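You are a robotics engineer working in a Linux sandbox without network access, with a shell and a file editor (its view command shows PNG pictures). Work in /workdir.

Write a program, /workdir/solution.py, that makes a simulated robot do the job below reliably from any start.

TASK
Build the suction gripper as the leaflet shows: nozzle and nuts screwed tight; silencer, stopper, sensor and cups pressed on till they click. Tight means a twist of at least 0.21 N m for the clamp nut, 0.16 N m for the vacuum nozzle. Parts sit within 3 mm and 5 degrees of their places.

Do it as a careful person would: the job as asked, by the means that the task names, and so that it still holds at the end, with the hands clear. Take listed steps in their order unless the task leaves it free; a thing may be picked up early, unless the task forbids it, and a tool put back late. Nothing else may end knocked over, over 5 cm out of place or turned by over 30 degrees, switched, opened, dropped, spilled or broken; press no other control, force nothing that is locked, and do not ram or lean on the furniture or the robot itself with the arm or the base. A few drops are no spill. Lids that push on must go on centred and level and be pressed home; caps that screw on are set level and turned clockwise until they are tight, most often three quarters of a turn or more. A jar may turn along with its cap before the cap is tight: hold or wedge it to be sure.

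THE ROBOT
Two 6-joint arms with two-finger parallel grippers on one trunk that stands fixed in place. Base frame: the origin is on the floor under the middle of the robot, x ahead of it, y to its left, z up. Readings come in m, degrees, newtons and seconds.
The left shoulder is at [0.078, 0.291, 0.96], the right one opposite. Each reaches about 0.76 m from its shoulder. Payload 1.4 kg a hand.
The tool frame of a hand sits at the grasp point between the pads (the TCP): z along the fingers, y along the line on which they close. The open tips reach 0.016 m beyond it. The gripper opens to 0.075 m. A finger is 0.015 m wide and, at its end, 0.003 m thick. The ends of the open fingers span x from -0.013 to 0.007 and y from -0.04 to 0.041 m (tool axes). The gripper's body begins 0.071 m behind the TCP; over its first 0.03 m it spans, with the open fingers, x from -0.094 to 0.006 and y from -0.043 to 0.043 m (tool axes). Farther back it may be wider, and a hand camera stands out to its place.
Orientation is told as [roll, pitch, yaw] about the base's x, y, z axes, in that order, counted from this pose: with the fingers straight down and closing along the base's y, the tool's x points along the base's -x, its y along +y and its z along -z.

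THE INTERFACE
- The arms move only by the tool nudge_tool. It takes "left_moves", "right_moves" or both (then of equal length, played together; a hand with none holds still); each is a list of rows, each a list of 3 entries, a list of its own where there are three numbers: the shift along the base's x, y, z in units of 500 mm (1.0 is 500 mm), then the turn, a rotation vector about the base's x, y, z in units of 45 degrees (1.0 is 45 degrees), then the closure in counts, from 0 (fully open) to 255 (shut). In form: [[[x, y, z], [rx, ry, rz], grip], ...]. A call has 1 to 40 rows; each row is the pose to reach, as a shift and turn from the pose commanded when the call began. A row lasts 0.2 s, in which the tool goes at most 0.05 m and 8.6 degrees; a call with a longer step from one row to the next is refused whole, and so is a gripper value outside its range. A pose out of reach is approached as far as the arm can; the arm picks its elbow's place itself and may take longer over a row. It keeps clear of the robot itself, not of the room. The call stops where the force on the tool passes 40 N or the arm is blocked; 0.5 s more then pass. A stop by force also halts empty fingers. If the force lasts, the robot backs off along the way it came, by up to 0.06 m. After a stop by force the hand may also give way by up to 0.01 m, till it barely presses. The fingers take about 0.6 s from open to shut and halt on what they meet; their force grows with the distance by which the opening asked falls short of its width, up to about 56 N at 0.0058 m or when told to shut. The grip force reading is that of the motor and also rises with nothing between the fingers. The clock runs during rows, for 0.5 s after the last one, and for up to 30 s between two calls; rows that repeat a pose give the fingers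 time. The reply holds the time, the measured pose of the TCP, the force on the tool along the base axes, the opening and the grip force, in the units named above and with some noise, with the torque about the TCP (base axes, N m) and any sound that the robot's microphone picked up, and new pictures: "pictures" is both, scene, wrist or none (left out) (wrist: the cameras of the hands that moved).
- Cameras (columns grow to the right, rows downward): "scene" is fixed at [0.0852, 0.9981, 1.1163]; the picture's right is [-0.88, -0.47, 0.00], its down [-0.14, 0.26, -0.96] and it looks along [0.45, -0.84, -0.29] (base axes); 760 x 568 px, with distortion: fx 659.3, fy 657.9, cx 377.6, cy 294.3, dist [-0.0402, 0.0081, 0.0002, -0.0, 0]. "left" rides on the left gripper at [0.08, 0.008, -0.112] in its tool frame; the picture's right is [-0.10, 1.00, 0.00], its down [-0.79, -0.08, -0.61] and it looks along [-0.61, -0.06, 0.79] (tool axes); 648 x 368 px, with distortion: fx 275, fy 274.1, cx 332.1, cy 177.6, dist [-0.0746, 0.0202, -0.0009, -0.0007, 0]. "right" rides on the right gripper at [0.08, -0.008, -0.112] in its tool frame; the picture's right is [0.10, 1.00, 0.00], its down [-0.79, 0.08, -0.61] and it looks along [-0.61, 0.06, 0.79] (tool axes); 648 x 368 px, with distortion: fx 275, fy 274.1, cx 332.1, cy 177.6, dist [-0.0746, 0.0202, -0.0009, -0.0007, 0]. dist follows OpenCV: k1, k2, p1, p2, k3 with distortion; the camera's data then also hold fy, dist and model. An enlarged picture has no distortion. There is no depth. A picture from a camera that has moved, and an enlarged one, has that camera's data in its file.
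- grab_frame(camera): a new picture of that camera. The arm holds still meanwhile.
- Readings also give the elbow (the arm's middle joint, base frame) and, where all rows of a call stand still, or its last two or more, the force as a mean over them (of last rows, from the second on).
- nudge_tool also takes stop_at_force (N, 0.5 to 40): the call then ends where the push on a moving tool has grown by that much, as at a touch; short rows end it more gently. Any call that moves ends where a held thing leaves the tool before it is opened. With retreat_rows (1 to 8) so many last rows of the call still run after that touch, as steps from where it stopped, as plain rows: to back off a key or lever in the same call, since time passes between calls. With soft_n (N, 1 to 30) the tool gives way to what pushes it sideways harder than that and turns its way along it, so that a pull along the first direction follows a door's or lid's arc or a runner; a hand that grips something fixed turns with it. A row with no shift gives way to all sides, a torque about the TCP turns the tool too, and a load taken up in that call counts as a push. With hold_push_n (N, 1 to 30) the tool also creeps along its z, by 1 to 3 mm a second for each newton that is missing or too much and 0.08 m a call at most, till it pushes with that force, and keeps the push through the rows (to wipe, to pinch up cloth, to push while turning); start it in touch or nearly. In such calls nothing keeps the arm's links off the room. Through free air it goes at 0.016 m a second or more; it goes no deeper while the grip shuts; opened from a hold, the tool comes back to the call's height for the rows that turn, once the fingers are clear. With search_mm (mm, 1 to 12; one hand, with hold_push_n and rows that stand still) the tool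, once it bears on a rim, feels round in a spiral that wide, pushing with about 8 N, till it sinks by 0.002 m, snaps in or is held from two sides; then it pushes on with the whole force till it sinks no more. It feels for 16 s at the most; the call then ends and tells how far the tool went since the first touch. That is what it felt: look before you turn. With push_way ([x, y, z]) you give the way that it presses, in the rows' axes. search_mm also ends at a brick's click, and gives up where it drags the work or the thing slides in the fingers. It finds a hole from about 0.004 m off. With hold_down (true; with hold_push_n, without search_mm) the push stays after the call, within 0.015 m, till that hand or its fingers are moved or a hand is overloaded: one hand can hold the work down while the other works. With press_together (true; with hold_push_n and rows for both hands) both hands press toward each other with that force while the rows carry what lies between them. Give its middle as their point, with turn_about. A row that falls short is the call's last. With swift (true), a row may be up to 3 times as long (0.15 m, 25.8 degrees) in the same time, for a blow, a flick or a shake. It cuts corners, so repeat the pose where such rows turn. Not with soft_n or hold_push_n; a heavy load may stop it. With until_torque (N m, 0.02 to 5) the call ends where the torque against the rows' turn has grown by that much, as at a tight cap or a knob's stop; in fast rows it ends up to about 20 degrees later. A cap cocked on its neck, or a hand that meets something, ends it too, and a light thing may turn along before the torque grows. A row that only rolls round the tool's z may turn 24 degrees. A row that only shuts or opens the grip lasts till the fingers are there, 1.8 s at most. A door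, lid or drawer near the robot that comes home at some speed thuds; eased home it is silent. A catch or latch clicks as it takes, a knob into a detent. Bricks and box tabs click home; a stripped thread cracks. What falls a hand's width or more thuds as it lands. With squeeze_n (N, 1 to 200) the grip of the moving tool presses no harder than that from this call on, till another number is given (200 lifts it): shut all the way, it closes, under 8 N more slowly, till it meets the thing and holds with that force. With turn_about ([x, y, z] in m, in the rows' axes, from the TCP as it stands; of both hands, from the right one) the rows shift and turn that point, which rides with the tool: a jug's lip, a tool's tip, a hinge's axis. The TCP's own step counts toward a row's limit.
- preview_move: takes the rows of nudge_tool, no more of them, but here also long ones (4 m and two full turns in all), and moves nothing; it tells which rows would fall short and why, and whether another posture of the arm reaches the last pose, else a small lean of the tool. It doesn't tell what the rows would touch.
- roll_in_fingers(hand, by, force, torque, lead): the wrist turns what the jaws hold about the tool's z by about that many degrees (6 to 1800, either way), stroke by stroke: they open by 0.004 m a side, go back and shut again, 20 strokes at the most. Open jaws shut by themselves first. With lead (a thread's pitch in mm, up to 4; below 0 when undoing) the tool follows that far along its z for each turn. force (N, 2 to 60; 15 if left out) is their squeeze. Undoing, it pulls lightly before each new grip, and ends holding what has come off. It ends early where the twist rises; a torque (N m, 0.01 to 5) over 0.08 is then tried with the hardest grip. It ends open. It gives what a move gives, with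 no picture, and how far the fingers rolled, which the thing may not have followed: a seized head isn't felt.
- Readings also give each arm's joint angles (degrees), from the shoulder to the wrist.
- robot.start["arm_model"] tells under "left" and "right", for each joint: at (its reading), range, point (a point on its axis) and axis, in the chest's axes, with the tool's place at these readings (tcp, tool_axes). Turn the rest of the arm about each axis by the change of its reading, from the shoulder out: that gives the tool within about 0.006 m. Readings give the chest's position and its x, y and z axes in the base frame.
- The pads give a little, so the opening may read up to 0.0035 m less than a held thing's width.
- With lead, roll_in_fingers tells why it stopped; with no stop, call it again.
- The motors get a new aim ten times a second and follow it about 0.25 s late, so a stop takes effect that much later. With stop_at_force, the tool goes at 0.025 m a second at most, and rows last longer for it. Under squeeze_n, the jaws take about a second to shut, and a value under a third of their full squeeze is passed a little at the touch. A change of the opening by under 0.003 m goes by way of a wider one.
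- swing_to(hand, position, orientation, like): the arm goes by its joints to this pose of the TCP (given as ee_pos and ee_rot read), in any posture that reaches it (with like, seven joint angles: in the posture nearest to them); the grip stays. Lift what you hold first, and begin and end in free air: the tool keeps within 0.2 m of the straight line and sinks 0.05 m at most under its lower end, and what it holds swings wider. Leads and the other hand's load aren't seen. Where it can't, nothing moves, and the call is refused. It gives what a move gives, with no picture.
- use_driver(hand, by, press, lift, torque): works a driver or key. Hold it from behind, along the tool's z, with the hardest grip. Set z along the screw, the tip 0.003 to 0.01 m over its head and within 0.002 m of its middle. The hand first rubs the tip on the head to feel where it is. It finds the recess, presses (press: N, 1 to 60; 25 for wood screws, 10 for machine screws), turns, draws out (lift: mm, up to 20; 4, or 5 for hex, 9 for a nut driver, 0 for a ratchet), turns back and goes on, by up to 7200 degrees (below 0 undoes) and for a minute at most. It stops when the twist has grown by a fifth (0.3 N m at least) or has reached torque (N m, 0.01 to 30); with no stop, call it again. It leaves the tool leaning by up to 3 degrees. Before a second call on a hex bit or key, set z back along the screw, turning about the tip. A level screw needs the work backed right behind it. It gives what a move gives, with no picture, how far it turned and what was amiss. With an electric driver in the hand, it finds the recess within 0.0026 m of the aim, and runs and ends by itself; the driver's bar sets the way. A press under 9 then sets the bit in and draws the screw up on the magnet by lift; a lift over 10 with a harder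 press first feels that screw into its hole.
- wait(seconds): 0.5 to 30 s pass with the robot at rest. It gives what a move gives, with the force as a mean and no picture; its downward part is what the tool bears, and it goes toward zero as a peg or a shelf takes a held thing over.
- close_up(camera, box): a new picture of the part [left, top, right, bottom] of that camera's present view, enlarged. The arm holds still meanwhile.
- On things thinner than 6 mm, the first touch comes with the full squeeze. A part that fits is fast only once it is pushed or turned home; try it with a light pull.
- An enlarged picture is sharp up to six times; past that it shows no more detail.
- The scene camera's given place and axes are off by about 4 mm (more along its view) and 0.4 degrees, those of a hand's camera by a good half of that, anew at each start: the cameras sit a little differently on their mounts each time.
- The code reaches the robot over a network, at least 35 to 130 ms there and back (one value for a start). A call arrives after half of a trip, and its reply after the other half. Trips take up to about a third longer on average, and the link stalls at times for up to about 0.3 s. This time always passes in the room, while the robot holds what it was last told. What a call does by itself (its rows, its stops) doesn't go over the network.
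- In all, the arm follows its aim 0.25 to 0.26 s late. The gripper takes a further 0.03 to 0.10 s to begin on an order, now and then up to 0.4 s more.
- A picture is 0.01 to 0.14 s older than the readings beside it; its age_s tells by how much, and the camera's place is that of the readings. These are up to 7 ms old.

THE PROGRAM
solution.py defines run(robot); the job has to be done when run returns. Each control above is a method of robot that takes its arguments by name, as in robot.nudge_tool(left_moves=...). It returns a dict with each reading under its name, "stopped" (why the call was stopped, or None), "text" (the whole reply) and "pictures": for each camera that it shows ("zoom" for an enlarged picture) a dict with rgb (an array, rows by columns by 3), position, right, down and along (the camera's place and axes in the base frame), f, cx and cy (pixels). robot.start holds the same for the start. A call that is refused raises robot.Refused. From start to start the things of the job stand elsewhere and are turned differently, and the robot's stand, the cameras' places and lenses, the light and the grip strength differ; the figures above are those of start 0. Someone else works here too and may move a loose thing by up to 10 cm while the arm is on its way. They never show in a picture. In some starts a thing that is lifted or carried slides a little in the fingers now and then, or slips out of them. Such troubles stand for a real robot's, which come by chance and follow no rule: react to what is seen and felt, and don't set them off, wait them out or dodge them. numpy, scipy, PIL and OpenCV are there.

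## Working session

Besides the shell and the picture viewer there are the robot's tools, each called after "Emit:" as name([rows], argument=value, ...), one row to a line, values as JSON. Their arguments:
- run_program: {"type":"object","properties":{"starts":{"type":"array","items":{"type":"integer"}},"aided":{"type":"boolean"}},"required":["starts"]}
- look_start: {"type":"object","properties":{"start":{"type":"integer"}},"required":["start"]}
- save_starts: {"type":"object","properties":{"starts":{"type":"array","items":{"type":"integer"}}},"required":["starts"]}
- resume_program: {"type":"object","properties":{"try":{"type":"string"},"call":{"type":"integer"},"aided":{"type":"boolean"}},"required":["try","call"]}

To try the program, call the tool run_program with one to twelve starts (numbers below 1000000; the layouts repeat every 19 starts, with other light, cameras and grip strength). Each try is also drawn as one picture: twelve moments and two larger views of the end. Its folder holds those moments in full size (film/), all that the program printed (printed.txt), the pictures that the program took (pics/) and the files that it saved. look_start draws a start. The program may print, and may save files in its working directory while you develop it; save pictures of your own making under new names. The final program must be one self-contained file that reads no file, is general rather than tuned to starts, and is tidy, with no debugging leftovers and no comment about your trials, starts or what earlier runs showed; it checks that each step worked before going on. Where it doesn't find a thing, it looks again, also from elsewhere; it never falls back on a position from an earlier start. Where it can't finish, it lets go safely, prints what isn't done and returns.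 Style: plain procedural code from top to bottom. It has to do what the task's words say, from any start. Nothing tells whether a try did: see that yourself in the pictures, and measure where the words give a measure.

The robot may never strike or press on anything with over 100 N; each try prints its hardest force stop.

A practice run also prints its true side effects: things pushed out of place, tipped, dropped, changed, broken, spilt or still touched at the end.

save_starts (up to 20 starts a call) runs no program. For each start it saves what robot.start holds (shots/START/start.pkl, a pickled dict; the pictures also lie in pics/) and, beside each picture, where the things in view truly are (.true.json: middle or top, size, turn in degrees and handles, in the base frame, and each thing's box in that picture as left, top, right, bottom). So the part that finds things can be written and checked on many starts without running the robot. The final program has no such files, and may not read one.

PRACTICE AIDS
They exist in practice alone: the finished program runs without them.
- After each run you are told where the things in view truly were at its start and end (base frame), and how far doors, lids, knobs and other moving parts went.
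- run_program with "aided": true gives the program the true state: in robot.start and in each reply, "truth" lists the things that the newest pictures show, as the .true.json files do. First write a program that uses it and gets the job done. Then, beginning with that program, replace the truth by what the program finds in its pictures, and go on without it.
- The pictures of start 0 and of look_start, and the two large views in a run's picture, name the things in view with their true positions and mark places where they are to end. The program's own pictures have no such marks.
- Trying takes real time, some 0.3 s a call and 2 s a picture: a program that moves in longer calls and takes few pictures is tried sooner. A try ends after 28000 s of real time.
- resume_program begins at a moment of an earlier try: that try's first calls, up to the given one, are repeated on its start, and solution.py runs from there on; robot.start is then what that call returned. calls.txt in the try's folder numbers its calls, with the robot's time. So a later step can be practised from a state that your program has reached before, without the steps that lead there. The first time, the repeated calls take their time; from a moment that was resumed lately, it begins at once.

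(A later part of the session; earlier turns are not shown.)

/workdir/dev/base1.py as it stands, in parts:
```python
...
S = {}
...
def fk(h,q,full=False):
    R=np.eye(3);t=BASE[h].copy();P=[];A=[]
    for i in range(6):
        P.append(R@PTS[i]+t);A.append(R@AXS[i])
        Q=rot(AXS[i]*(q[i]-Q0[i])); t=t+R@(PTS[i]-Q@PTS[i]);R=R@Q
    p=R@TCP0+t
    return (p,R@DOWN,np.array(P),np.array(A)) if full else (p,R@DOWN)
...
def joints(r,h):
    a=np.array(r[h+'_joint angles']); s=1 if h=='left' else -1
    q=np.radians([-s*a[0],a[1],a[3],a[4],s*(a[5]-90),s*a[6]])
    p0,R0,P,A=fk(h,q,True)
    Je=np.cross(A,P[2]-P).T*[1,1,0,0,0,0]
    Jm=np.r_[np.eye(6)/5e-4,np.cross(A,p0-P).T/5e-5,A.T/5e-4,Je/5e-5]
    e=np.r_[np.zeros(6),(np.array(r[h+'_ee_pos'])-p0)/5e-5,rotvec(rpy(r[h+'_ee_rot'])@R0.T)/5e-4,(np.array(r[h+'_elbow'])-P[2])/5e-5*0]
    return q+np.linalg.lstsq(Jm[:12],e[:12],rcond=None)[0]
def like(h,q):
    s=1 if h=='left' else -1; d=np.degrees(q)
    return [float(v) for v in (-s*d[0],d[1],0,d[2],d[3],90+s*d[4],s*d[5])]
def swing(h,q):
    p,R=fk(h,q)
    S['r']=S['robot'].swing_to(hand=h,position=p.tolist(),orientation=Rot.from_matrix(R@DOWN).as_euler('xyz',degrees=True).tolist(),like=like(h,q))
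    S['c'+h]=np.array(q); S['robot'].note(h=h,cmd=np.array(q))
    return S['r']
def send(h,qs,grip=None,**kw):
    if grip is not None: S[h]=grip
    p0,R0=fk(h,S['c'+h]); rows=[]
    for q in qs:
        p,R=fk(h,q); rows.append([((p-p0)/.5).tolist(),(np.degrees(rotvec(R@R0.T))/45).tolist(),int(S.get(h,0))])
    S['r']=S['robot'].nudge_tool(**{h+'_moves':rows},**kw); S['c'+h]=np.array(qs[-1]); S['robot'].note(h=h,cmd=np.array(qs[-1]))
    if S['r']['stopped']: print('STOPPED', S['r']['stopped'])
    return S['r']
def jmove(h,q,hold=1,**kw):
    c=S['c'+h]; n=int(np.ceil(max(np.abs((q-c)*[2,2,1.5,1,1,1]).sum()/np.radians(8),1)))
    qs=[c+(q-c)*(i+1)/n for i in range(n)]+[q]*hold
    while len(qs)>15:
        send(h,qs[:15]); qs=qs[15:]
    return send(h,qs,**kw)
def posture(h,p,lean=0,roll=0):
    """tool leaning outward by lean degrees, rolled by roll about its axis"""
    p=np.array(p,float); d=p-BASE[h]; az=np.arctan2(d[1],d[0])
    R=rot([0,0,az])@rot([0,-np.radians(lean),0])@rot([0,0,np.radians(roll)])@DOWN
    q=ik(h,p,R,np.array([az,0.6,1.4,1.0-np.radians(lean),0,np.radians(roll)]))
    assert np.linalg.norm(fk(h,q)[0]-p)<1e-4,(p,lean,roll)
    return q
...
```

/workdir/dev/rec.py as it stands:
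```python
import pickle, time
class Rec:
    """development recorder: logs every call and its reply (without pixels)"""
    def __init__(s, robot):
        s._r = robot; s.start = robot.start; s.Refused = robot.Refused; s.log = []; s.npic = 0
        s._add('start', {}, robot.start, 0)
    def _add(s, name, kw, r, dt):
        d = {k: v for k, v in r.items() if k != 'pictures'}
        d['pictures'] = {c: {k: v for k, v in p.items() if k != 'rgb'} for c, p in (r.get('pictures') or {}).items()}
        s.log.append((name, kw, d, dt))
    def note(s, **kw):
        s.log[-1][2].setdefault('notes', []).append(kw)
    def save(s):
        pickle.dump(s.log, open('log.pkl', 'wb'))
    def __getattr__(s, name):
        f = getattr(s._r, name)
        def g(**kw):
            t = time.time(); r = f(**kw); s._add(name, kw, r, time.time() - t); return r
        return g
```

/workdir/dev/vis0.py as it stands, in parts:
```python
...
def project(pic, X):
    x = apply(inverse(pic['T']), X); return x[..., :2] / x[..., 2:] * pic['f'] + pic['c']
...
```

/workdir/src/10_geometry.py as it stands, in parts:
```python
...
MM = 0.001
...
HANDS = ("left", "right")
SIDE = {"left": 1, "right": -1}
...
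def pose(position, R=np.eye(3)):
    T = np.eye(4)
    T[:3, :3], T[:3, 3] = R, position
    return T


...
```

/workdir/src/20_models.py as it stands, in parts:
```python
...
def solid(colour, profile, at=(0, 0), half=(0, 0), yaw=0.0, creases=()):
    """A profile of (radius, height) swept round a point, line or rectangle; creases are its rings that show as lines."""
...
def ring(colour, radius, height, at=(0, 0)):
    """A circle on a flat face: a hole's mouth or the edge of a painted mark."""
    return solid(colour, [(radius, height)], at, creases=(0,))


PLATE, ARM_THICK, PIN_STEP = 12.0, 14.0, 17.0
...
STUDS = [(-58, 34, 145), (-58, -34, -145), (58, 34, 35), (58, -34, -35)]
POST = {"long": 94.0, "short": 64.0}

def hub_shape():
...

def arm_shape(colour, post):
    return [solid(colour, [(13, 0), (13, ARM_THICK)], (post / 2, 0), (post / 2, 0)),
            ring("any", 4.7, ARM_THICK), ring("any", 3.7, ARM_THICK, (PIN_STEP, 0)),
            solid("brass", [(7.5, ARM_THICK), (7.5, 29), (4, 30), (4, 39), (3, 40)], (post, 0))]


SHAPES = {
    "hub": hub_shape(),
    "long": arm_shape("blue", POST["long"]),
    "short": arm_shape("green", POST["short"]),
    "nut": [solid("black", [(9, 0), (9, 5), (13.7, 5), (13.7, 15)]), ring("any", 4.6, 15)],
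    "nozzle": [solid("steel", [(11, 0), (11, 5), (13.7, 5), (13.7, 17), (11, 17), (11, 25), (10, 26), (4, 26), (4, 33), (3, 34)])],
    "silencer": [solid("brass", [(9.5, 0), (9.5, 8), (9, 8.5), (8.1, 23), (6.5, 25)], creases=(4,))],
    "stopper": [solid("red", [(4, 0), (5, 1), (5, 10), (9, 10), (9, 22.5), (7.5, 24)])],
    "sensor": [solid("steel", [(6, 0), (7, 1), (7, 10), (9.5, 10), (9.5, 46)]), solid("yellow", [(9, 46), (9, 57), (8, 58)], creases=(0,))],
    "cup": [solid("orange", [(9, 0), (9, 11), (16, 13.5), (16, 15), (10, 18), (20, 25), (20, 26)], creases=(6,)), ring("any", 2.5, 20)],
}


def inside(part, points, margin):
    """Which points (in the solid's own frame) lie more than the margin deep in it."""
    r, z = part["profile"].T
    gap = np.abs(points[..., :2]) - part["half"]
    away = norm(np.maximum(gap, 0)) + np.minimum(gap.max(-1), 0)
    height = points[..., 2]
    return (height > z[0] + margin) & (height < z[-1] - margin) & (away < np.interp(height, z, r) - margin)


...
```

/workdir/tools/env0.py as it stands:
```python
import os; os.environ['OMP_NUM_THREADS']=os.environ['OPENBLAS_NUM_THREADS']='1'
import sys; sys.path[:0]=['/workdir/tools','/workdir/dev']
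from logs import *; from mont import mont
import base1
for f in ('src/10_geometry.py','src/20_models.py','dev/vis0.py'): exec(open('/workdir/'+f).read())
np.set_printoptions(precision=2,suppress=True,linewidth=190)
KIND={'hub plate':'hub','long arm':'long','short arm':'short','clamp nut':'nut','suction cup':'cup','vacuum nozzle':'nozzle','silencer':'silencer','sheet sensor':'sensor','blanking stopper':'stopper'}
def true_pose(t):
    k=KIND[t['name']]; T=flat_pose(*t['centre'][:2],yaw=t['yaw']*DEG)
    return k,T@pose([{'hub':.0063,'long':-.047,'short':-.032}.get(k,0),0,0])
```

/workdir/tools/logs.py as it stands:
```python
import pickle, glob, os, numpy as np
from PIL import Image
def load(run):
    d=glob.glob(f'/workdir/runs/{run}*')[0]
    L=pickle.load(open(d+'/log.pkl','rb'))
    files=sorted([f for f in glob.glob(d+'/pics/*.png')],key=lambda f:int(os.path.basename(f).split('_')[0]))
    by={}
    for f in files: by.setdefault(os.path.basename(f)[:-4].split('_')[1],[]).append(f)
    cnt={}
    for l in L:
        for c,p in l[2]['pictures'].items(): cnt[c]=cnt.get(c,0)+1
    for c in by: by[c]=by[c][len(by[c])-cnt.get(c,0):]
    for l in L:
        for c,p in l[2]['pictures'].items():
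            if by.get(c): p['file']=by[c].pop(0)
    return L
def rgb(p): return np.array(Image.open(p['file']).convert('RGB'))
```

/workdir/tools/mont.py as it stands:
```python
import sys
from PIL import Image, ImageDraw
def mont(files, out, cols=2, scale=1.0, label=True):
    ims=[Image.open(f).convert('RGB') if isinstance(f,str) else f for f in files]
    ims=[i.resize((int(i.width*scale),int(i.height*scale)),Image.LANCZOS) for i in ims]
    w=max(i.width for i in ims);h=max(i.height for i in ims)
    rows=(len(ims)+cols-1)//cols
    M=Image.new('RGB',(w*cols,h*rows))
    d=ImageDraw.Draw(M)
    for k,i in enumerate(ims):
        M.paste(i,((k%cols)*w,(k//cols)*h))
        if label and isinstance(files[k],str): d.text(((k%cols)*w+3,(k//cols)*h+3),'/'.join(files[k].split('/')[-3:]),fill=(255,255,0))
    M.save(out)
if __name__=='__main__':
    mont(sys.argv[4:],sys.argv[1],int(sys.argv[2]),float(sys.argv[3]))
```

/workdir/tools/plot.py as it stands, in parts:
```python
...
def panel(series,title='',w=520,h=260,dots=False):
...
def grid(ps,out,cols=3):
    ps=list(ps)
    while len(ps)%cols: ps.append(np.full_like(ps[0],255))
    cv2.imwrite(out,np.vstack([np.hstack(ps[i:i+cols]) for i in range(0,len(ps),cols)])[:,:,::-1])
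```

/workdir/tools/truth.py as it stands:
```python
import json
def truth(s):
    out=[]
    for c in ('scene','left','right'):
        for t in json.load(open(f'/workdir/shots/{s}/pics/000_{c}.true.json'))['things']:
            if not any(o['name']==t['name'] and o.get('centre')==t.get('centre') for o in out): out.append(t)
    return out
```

View /tmp/m.png

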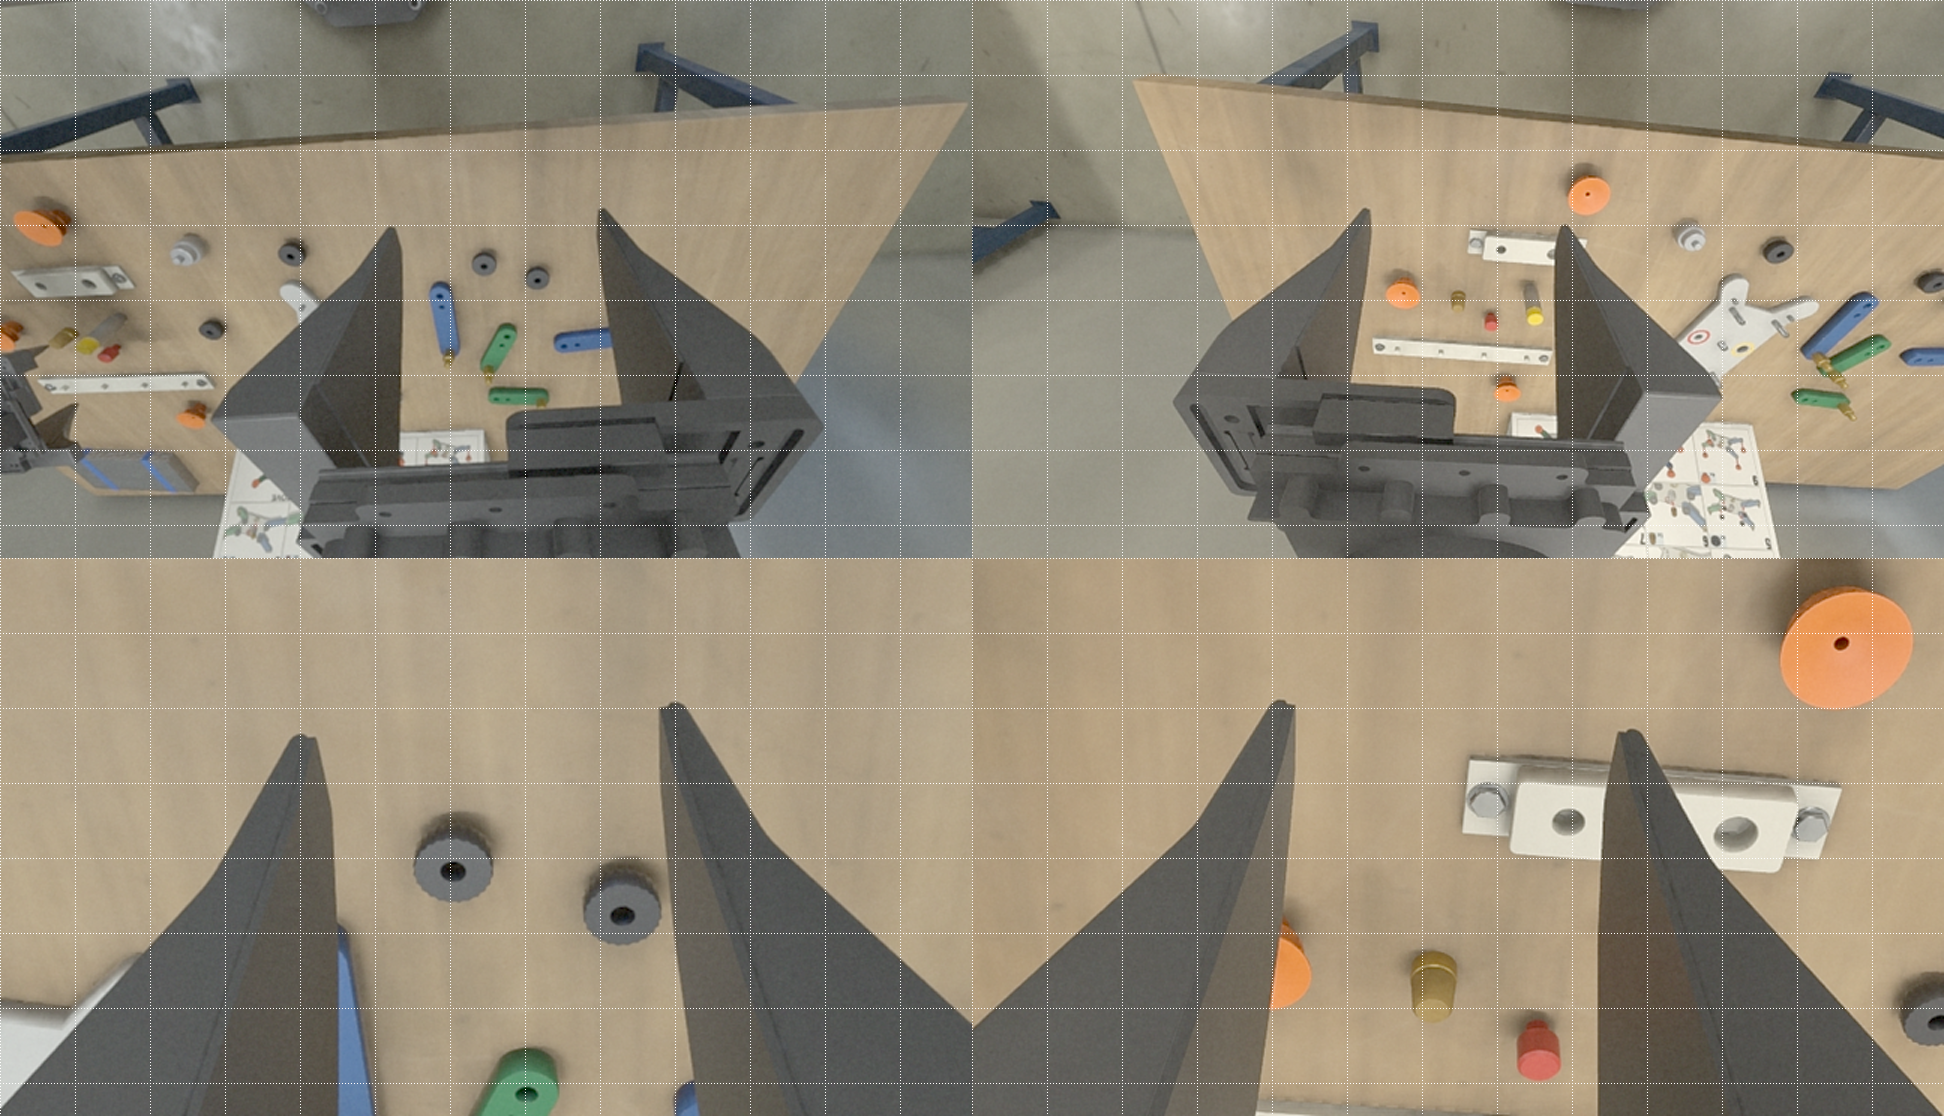

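```bash
cd /workdir && python3 - <<'EOF'
s=open('src/20_models.py').read()
a=s.index('def arm_shape'); b=s.index('def inside')
s=s[:a]+'''def arm_shape(colour, post):
    return [solid(colour, [(12.75, 0), (12.75, ARM_THICK)], (post / 2, 0), (post / 2, 0)),
            ring("any", 4.7, ARM_THICK), ring("any", 3.6, ARM_THICK, (PIN_STEP, 0)),
            solid("brass", [(7.4, ARM_THICK), (7.4, 29), (6.4, 30), (4, 30), (4, 38.8), (2.7, 40.1)], (post, 0))]


SHAPES = {
    "hub": hub_shape(),
    "long": arm_shape("blue", POST["long"]),
    "short": arm_shape("green", POST["short"]),
    "nut": [solid("black", [(8, 0), (8, 5), (13.7, 5), (13.7, 14.9)]), ring("any", 4.55, 14.9)],
    "nozzle": [solid("steel", [(11, 0), (11, 5), (13.6, 5), (13.6, 16.6), (11, 16.6), (11, 24.8), (10, 25.8), (4, 25.8),
                               (4, 32.8), (2.8, 34)], creases=(3, 6, 9))],
    "silencer": [solid("brass", [(9.4, 0), (9.4, 8.5), (9, 9), (8, 22.9), (6.5, 25.1)], creases=(4,))],
    "stopper": [solid("red", [(4, 0), (5, 1), (5, 10), (9, 10), (9, 22.6), (7.5, 24.1)], creases=(5,))],
    "sensor": [solid("steel", [(6, 0), (7, 1), (7, 10), (9.45, 10), (9.45, 46)]),
               solid("yellow", [(9, 46), (9, 57), (8, 58)], creases=(0, 2))],
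    "cup": [solid("orange", [(9, 0), (9, 11), (16, 13.5), (16, 15.4), (11, 19), (20, 25), (20, 26)], creases=(6,))],
}


'''+s[b:]
s=s.replace('"long": 94.0, "short": 64.0','"long": 94.5, "short": 64.5')
open('src/20_models.py','w').write(s)
EOF
cat > /tmp/g.py <<'EOF'
exec(open('/workdir/tools/env0.py').read())
from scipy.optimize import least_squares
from truth import truth
from plot import *
def mount(h):
    s=SIDE[h]; return pose([.08,.008*s,-.112],Rotation.from_matrix(np.array([[-.0978*s,.9952,0],[-.7872,-.0774*s,-.6118],[-.6089,-.0598*s,.791]]).T).as_matrix())
def pic(h,f,c): return dict(T=mount(h),f=f,c=np.array(c))
A={h:pic(h,256.2,(330.9,178.9)) for h in HANDS};B={h:pic(h,812.2,(326.9,214.9)) for h in HANDS}
def ob(P,w,l,r,off): return [(P,-1,w,(np.array(l)-off+.5)/1.5-.5),(P,1,w,(np.array(r)-off+.5)/1.5-.5)]
def allob(a=None,b=None,c=None,d=None):
    o=[]
    if a:o+=ob(A['left'],75,*a,(0,0))
    if b:o+=ob(A['right'],75,*b,(972,0))
    if c:o+=ob(B['left'],40,*c,(0,558))
    if d:o+=ob(B['right'],40,*d,(972,558))
    return o
for name,o in dict(tipin=allob([(395,228),(599,210)],[(1370,209),(1559,227)],[(316,738),(659,708)],[(1295,705),(1618,733)]),
  tipout=allob([(387,229),(607,210)],[(1362,210),(1567,228)],[(292,740),(685,708)],[(1271,705),(1642,735)]),
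  knee=allob([(357,277),(640,258)],[(1328,256),(1600,274)],[(207,884),(771,838)],[(1195,829),(1720,867)]),
  sh=allob([(240,375),(770,338)],[(1224,328),(1700,365)]),corner=allob([(211,416),(822,425)],[(1173,403),(1723,395)])).items():
    r=least_squares(lambda x:np.concatenate([project(P,np.array([x[0],s*(w/2+x[1]),x[2]])*MM)-u for P,s,w,u in o]+[[(x[0]-6)*(1 if len(o)<5 else 0)]]),[0,0,0]);print(name,r.x,r.fun.std())
for h,off,pts in (('left',(0,558),[(331,808),(339,1000),(338,1116)]),('right',(972,558),[(1605,800),(1599,960),(1598,1116)])):
  for u in pts:
    P=B[h];u=(np.array(u)-off+.5)/1.5-.5;d=P['T'][:3,:3]@np.r_[(u-P['c'])/P['f'],1];c=P['T'][:3,3];print(h,(c+d*(-SIDE[h]*.02-c[1])/d[1])*1e3)
# colours in the start pictures
import json
C={}
for s in range(20):
    d=pickle.load(open(f'shots/{s}/start.pkl','rb'))
    for cam in HANDS:
        im=cv2.GaussianBlur(d['pictures'][cam]['rgb'].astype('f4'),(0,0),.7);lg=np.log(im+8);F=np.dstack([lg[...,0]-lg[...,1],lg[...,1]-lg[...,2],np.log(im.max(2)+8)])
        W=[];TT=json.load(open(f'shots/{s}/pics/000_{cam}.true.json'))['things']
        m=(F[...,0]>.1)&(F[...,1]>.15)&(F[...,0]<.5)&(F[...,1]<.6);w=np.median(F[m],0); g=np.median(F[325:345,250:450].reshape(-1,3),0)
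        print(s,cam[0],w,g,end=' | ' if cam=='left' else '\n')
EOF
python3 /tmp/g.py
```

```text
tipin [ 0.5   1.71 24.87] 2.7505765101931976
tipout [ 0.61  4.8  24.39] 2.835185913806655
knee [ 1.68  9.71 -5.97] 4.634385784839341
sh [  5.69  25.19 -49.23] 6.481207915967753
corner [  0.03  29.61 -61.98] 12.894042819591977
left [ -2.86 -20.    12.85]
left [-18.66 -20.    -4.97]
left [-25.13 -20.   -17.54]
right [-9.29 20.   24.13]
right [-23.12  20.     7.31]
right [-33.3   20.   -10.38]
0 l [0.19 0.33 4.97] [0.   0.03 3.99] | 0 r [0.2  0.32 5.06] [0.02 0.05 4.01]
1 l [0.17 0.31 4.89] [-0.02  0.02  3.95] | 1 r [0.17 0.33 4.92] [-0.01  0.04  3.97]
2 l [0.15 0.3  4.96] [-0.03  0.02  4.1 ] | 2 r [0.2  0.35 5.01] [0.01 0.06 3.9 ]
3 l [0.23 0.35 5.26] [0.06 0.06 4.29] | 3 r [0.25 0.39 5.19] [0.09 0.11 4.23]
4 l [0.15 0.29 5.08] [-0.02 -0.    4.15] | 4 r [0.12 0.3  4.99] [-0.06  0.01  4.21]
5 l [0.21 0.4  5.18] [0.05 0.13 4.42] | 5 r [0.21 0.4  5.18] [0.03 0.11 4.41]
6 l [0.18 0.35 4.93] [-0.01  0.06  3.8 ] | 6 r [0.18 0.33 4.95] [-0.    0.04  4.12]
7 l [0.15 0.26 4.87] [-0.04 -0.03  3.52] | 7 r [0.16 0.26 4.99] [-0.02 -0.02  4.16]
8 l [0.18 0.33 4.96] [-0.    0.03  3.89] | 8 r [0.2  0.33 4.96] [0.02 0.05 4.  ]
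9 l [0.14 0.32 5.1 ] [-0.04  0.03  4.22] | 9 r [0.19 0.31 5.2 ] [0.02 0.03 4.44]
10 l [0.22 0.37 4.9 ] [0.03 0.09 3.79] | 10 r [0.19 0.36 4.89] [0.01 0.07 3.98]
11 l [0.16 0.3  5.01] [-0.03  0.    4.  ] | 11 r [0.19 0.31 4.8 ] [0.   0.02 3.98]
12 l [0.22 0.34 4.9 ] [0.04 0.05 3.85] | 12 r [0.24 0.34 4.74] [0.05 0.05 3.84]
13 l [0.2  0.36 5.15] [0.03 0.06 3.96] | 13 r [0.2  0.37 5.15] [0.04 0.09 3.97]
14 l [0.23 0.35 4.95] [0.06 0.08 4.28] | 14 r [0.22 0.35 4.99] [0.03 0.06 4.16]
15 l [0.21 0.35 5.04] [0.03 0.07 4.13] | 15 r [0.22 0.36 5.03] [0.04 0.07 4.08]
16 l [0.17 0.29 5.  ] [-0.01 -0.    4.24] | 16 r [0.2  0.31 4.94] [0.02 0.02 4.09]
17 l [0.21 0.34 4.99] [0.03 0.05 3.94] | 17 r [0.22 0.36 4.94] [0.03 0.07 3.83]
18 l [0.19 0.36 5.16] [0.02 0.07 4.18] | 18 r [0.22 0.38 5.02] [0.06 0.1  4.14]
19 l [0.17 0.4  4.98] [-0.    0.14  3.87] | 19 r [0.2  0.4  5.03] [0.03 0.13 3.91]
```

```bash
cd /workdir
cat dev/rec.py dev/base1.py > solution.py; cat >> solution.py <<'EOF'
def run(robot):
    robot = Rec(robot); S['robot']=robot; S['r']=robot.start
    rng=np.random.default_rng(1)
    try:
        for h,p in (('right',[0.36,-0.1,0.87]),('left',[0.34,0.3,0.87])):
            q=posture(h,p); swing(h,posture(h,np.array(p)+[0,0,.04])); jmove(h,q)
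            F=np.radians([.5,1.6,.7,.6,.7,.6])
            for k in range(50):
                c=joints(S['r'],h); sg=np.sign(q-c+rng.normal(0,.004,6)); P=sg*F*rng.uniform(.7,3,6)
                send(h,[c+P,c]); robot.note(what='pulse',P=P,q0=c)
            for k in range(20):
                c=q+rng.normal(0,.01,6)
                send(h,[c+F*a*(-1)**i for i,a in enumerate(np.linspace(2.6,.9,14))]+[c]); robot.note(what='dither')
            for k in range(30):
                c=joints(S['r'],h); d=q+rng.normal(0,.02,6)-c
                send(h,[c+np.sign(d)*F+d*a for a in (.25,.5,.75,1,1)]); robot.note(what='ramp',d=d,q0=c)
    finally:
        robot.save()
EOF
```

```text
(no output)
```

Emit:
run_program(starts=[3])

```text
start 3: the program crashed; ended at 54 s after 53 calls; force stops 0; side effects: none; picture: runs/007_start3/film.png
truly, at the start (base frame, m): hub plate middle [0.437, -0.034, 0.759], turned -110.0 degrees; long arm middle [0.608, 0.114, 0.76], turned 106.0 degrees; long arm middle [0.509, 0.321, 0.76], turned 13.0 degrees; short arm middle [0.464, 0.203, 0.76], turned 58.0 degrees; short arm middle [0.3, 0.316, 0.76], turned 15.0 degrees; clamp nut middle [0.295, 0.18, 0.747], turned 59.0 degrees; suction cup middle [0.467, -0.421, 0.753], turned 137.0 degrees; clamp nut middle [0.467, -0.197, 0.747], turned 173.0 degrees; suction cup middle [0.604, -0.548, 0.753], turned -129.0 degrees; clamp nut middle [0.264, -0.155, 0.747], turned -110.0 degrees; suction cup middle [0.604, -0.102, 0.753], turned -79.0 degrees; clamp nut middle [0.283, 0.033, 0.747], turned 98.0 degrees; suction cup middle [0.33, -0.317, 0.753], turned -104.0 degrees; vacuum nozzle middle [0.268, -0.3, 0.757], turned 86.0 degrees; silencer middle [0.631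, -0.285, 0.752], turned 147.0 degrees; sheet sensor middle [0.575, -0.012, 0.769], turned -79.0 degrees
truly, at the end (base frame, m): hub plate middle [0.437, -0.034, 0.759], turned -110.0 degrees; long arm middle [0.608, 0.114, 0.76], turned 106.0 degrees; long arm middle [0.509, 0.321, 0.76], turned 13.0 degrees; short arm middle [0.464, 0.203, 0.76], turned 58.0 degrees; short arm middle [0.3, 0.316, 0.76], turned 15.0 degrees; clamp nut middle [0.295, 0.18, 0.747], turned 59.0 degrees; suction cup middle [0.467, -0.421, 0.753], turned 137.0 degrees; clamp nut middle [0.467, -0.197, 0.747], turned 173.0 degrees; suction cup middle [0.604, -0.548, 0.753], turned -129.0 degrees; clamp nut middle [0.264, -0.155, 0.747], turned -110.0 degrees; suction cup middle [0.604, -0.102, 0.753], turned -79.0 degrees; clamp nut middle [0.283, 0.033, 0.747], turned 98.0 degrees; suction cup middle [0.33, -0.317, 0.753], turned -104.0 degrees; vacuum nozzle middle [0.268, -0.3, 0.757], turned 86.0 degrees; silencer middle [0.631, -0.285, 0.752], turned 147.0 degrees; sheet sensor middle [0.575, -0.012, 0.769], turned -79.0 degrees
Traceback (most recent call last):
  File "solution.py", line 120, in run
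    send(h,[c+F*a*(-1)**i for i,a in enumerate(np.linspace(2.6,.9,14))]+[c]); robot.note(what='dither')
    ~~~~^^^^^^^^^^^^^^^^^^^^^^^^^^^^^^^^^^^^^^^^^^^^^^^^^^^^^^^^^^^^^^^^^^^^
  File "solution.py", line 69, in send
    S['r']=S['robot'].nudge_tool(**{h+'_moves':rows},**kw); S['c'+h]=np.array(qs[-1]); S['robot'].note(h=h,cmd=np.array(qs[-1]))
           ~~~~~~~~~~~~~~~~~~~~~^^^^^^^^^^^^^^^^^^^^^^^^^^
  File "solution.py", line 18, in g
    t = time.time(); r = f(**kw); s._add(name, kw, r, time.time() - t); return r
                         ~^^^^^^
Refused: row 2 steps farther than a row can; nothing moved
```

```bash
cd /workdir && python3 - <<'EOF'
exec(open('/workdir/tools/env0.py').read())
from plot import *
L=load('007_start3');PS=[]
D={}
for l in L:
    n=l[2].get('notes',[])
    if len(n)>1: D.setdefault((n[1]['what'],n[0]['h']),[]).append(dict(n[0],**n[1],q=base1.joints(l[2],n[0]['h'])))
g=lambda w,h,k:np.degrees([d[k] for d in D[w,h]])
for j in range(6): PS.append(panel([(g('pulse',h,'P')[:,j],(g('pulse',h,'q')-g('pulse',h,'q0'))[:,j]) for h in HANDS],'pulse %d'%j,dots=True,h=220))
for j in range(6): PS.append(panel([(g('ramp',h,'d')[:,j],(g('ramp',h,'cmd')-g('ramp',h,'q'))[:,j]) for h in HANDS],'ramp lag %d'%j,dots=True,h=220))
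for h in HANDS:
    e=g('dither',h,'cmd')-g('dither',h,'q');print(h,e.mean(0),e.std(0))
    print(np.std([base1.fk(h,d['cmd'])[0]-base1.fk(h,d['q'])[0] for d in D['dither',h]],0)*1e3)
grid(PS,'/tmp/m.png')
EOF
```

```text
Traceback (most recent call last):
  File "<stdin>", line 9, in <module>
  File "<stdin>", line 8, in <lambda>
KeyError: ('pulse', 'left')
```

View /tmp/m.png

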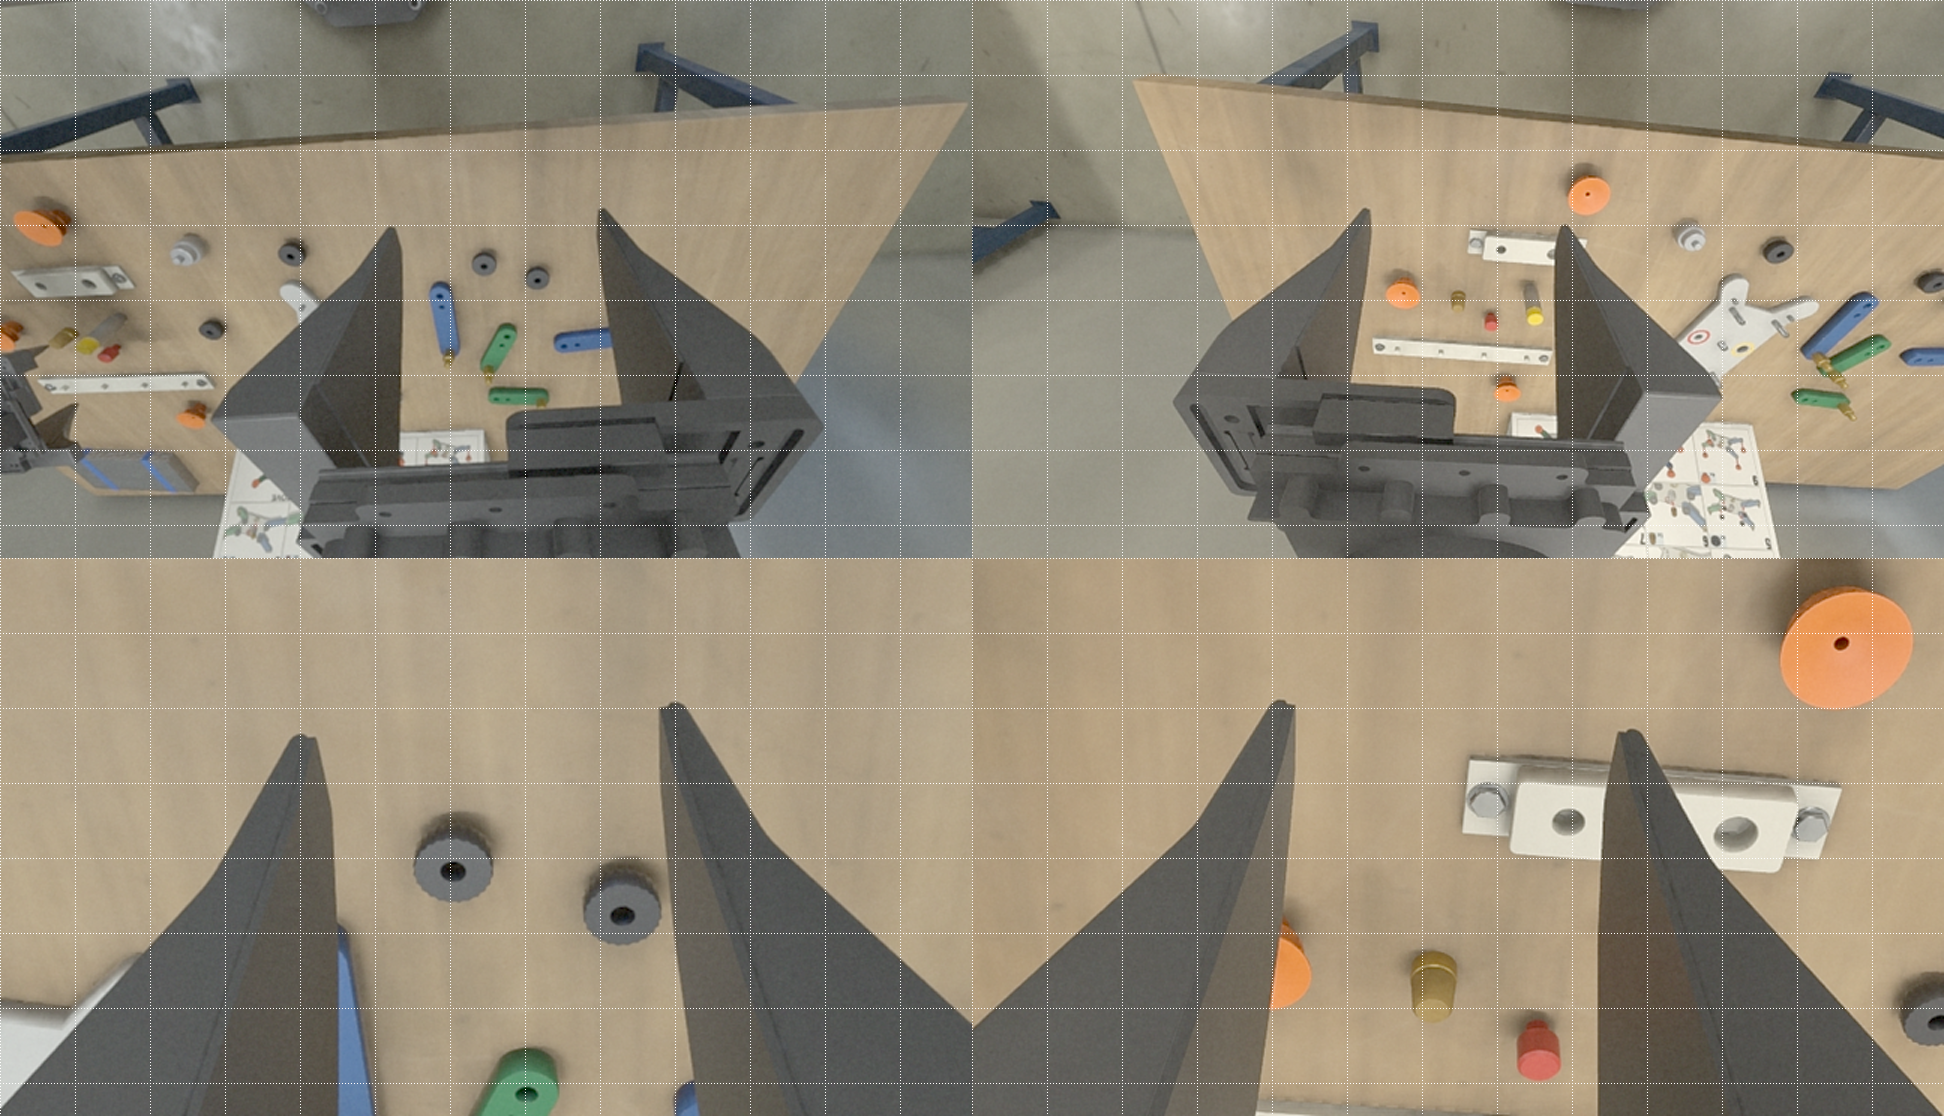

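```bash
cd /workdir && sed -i 's/c+F\*a\*(-1)\*\*i for i,a in enumerate(np.linspace(2.6,.9,14))/c+F*[1,1,-1.6,1,1,1]*a*(-1)**i for i,a in enumerate(np.linspace(2.2,.8,14))/' solution.py && grep -n linspace solution.py; rm /tmp/m.png
cat > /tmp/h.py <<'EOF'
exec(open('/workdir/tools/env0.py').read())
from plot import *
L=load('008_start3');PS=[]
D={}
for l in L:
    n=l[2].get('notes',[])
    if len(n)>1: D.setdefault((n[1]['what'],n[0]['h']),[]).append(dict(n[0],**n[1],q=base1.joints(l[2],n[0]['h'])))
g=lambda w,h,k:np.degrees([d[k] for d in D[w,h]])
for j in range(6): PS.append(panel([(g('pulse',h,'P')[:,j],(g('pulse',h,'q')-g('pulse',h,'q0'))[:,j]) for h in HANDS],'pulse %d'%j,dots=True,h=220))
for j in range(6): PS.append(panel([(g('ramp',h,'d')[:,j],(g('ramp',h,'cmd')-g('ramp',h,'q'))[:,j]) for h in HANDS],'ramp lag %d'%j,dots=True,h=220))
for h in HANDS:
    e=g('dither',h,'cmd')-g('dither',h,'q');print(h,e.mean(0),e.std(0))
    print(np.std([base1.fk(h,d['cmd'])[0]-base1.fk(h,d['q'])[0] for d in D['dither',h]],0)*1e3)
grid(PS,'/tmp/m.png')
EOF
```

```text
120:                send(h,[c+F*[1,1,-1.6,1,1,1]*a*(-1)**i for i,a in enumerate(np.linspace(2.2,.8,14))]+[c]); robot.note(what='dither')
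```

Emit:
run_program(starts=[3])

```text
start 3: the program ran to its end; ended at 349 s after 204 calls; force stops 0; side effects: none; picture: runs/008_start3/film.png
truly, at the start (base frame, m): hub plate middle [0.437, -0.034, 0.759], turned -110.0 degrees; long arm middle [0.608, 0.114, 0.76], turned 106.0 degrees; long arm middle [0.509, 0.321, 0.76], turned 13.0 degrees; short arm middle [0.464, 0.203, 0.76], turned 58.0 degrees; short arm middle [0.3, 0.316, 0.76], turned 15.0 degrees; clamp nut middle [0.295, 0.18, 0.747], turned 59.0 degrees; suction cup middle [0.467, -0.421, 0.753], turned 137.0 degrees; clamp nut middle [0.467, -0.197, 0.747], turned 173.0 degrees; suction cup middle [0.604, -0.548, 0.753], turned -129.0 degrees; clamp nut middle [0.264, -0.155, 0.747], turned -110.0 degrees; suction cup middle [0.604, -0.102, 0.753], turned -79.0 degrees; clamp nut middle [0.283, 0.033, 0.747], turned 98.0 degrees; suction cup middle [0.33, -0.317, 0.753], turned -104.0 degrees; vacuum nozzle middle [0.268, -0.3, 0.757], turned 86.0 degrees; silencer middle [0.631, -0.285, 0.752], turned 147.0 degrees; sheet sensor middle [0.575, -0.012, 0.769], turned -79.0 degrees
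truly, at the end (base frame, m): hub plate middle [0.437, -0.034, 0.759], turned -110.0 degrees; long arm middle [0.608, 0.114, 0.76], turned 106.0 degrees; long arm middle [0.509, 0.321, 0.76], turned 13.0 degrees; short arm middle [0.464, 0.203, 0.76], turned 58.0 degrees; short arm middle [0.3, 0.316, 0.76], turned 15.0 degrees; clamp nut middle [0.295, 0.18, 0.747], turned 59.0 degrees; suction cup middle [0.467, -0.421, 0.753], turned 137.0 degrees; clamp nut middle [0.467, -0.197, 0.747], turned 173.0 degrees; suction cup middle [0.604, -0.548, 0.753], turned -129.0 degrees; clamp nut middle [0.264, -0.155, 0.747], turned -110.0 degrees; suction cup middle [0.604, -0.102, 0.753], turned -79.0 degrees; clamp nut middle [0.283, 0.033, 0.747], turned 98.0 degrees; suction cup middle [0.33, -0.317, 0.753], turned -104.0 degrees; vacuum nozzle middle [0.268, -0.3, 0.757], turned 86.0 degrees; silencer middle [0.631, -0.285, 0.752], turned 147.0 degrees; sheet sensor middle [0.575, -0.012, 0.769], turned -79.0 degrees
```

```bash
cd /workdir && python3 /tmp/h.py
```

```text
left [-0.01 -0.13 -0.21  0.08 -0.01  0.07] [0.07 0.08 0.1  0.1  0.07 0.18]
[0.5  0.49 0.24]
right [ 0.04 -0.2  -0.37  0.15 -0.04 -0.01] [0.09 0.14 0.12 0.09 0.14 0.2 ]
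[0.41 0.66 0.66]
```

View /tmp/m.png

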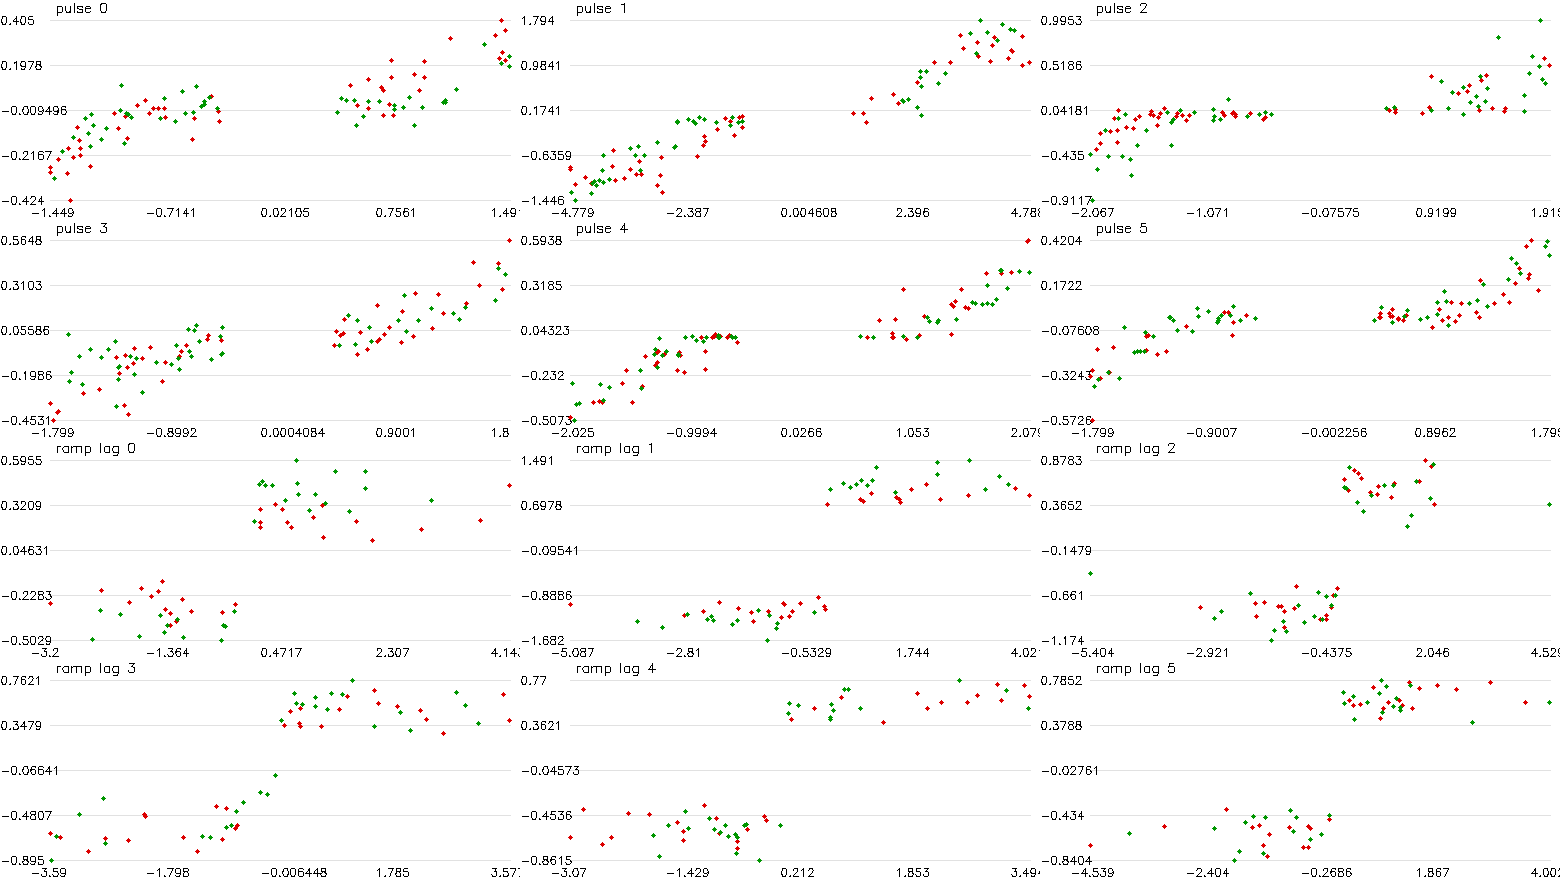

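```bash
cd /workdir && cat > /tmp/i.py <<'EOF'
exec(open('/workdir/tools/env0.py').read())
for run in ('008_start3','005_start8'):
  L=load(run);X=[];Y=[];E=[]
  for l in L:
    n=l[2].get('notes',[])
    if n and 'cmd' in n[0] and l[0]=='nudge_tool':
        h=n[0]['h'];q=base1.joints(l[2],h);p,R,P,A=base1.fk(h,q,True);J=np.r_[np.cross(A,p-P).T,A.T]
        if q[2]<1.1: continue
        E.append(np.r_[(p-l[2][h+'_ee_pos'])*1e3,np.array(base1.like(h,q))-l[2][h+'_joint angles']])
        X.append(-np.linalg.inv(J.T)*(n[0]['cmd']-q));Y.append(np.r_[l[2][h+'_ft_force'],l[2][h+'_ft_torque']])
  X=np.array(X);Y=np.array(Y);X-=X.mean(0);Y-=Y.mean(0);print(np.mean(E,0),np.std(E,0))
  for sl in (slice(0,3),slice(3,6)):
    A=X[:,sl].reshape(-1,6);b=Y[:,sl].ravel();k=np.linalg.lstsq(A,b,rcond=None)[0];print(run,k,b.std(),(A@k-b).std())
# finger polylines
from scipy.optimize import least_squares
def mount(h):
    s=SIDE[h]; return pose([.08,.008*s,-.112],Rotation.from_matrix(np.array([[-.0978*s,.9952,0],[-.7872,-.0774*s,-.6118],[-.6089,-.0598*s,.791]]).T).as_matrix())
L=load('006_start2');V=[]
for i,l in enumerate(L):
    n=l[2].get('notes',[{}])[0]
    if n.get('what')=='fingers':
        p=l[2]['pictures']['zoom']
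        if p['f']>500:
            im=rgb(p).astype('f4');d=cv2.GaussianBlur(im[...,0],(0,0),.6); m=(d<75).astype('u1');n_,lab=cv2.connectedComponents(m)
            m=np.isin(lab,[k for k in np.unique(lab[-1]) if k and (lab==k).sum()>3000]);w=L[i-1][2][n['h']+'_grip_width'];t=[]
            for half in (m*(np.arange(648)<324),m*(np.arange(648)>=324)):
                y,x=np.nonzero(half);k=y<y.min()+4;t.append([(x[k].mean()-p['cx'])/p['f'],(y[k].mean()-2-p['cy'])/p['f'],1])
            t=np.array(t)@mount(n['h'])[:3,:3].T;t/=t[:,2:]
            print(n['h'],w,t[:,:2].ravel()*100,(t[1,1]-t[0,1]).round(4))
EOF
python3 /tmp/i.py
```

```text
[ 0. -0. -0.  0. -0.  0.  0.  0.  0.  0.] [0.02 0.02 0.02 0.03 0.03 0.   0.03 0.03 0.01 0.02]
008_start3 [47.09 42.93 38.04 -5.89 42.17  0.51] 2.110570126187815 1.021516445209876
008_start3 [ 0.04 -0.2  -0.39  4.03  5.22  4.88] 0.043678602447126715 0.0291842108126925
[ 0.  0.  0.  0.  0.  0.  0. -0.  0.  0.] [0.02 0.02 0.02 0.03 0.03 0.   0.03 0.02 0.02 0.02]
005_start8 [ 9.61 42.98 37.27  6.94 17.97 -3.91] 2.7516574376774052 1.1859886779357336
005_start8 [-3.72 -0.22 -0.32  3.04  5.35  2.76] 0.0659007672111804 0.03597378231235199
left 0.075 [-57.79 -37.84 -57.7   25.82] 0.6366
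left 0.057 [-57.69 -30.54 -57.62  18.49] 0.4903
left 0.04 [-57.83 -23.7  -57.71  11.56] 0.3526
left 0.0251 [-57.8  -17.57 -57.77   5.42] 0.23
left 0.0131 [-57.79 -12.65 -57.76   0.59] 0.1324
left 0.0 [-57.7   -6.71 -57.77  -5.51] 0.012
right 0.075 [-57.59 -24.77 -57.4   34.88] 0.5965
right 0.057 [-57.55 -17.88 -57.41  28.05] 0.4593
right 0.04 [-57.54 -11.38 -57.4   21.59] 0.3297
right 0.0251 [-57.48  -5.71 -57.45  15.88] 0.2158
right 0.0131 [-57.5   -1.1  -57.45  11.26] 0.1236
right 0.0 [-57.41   4.56 -57.43   5.76] 0.012
```

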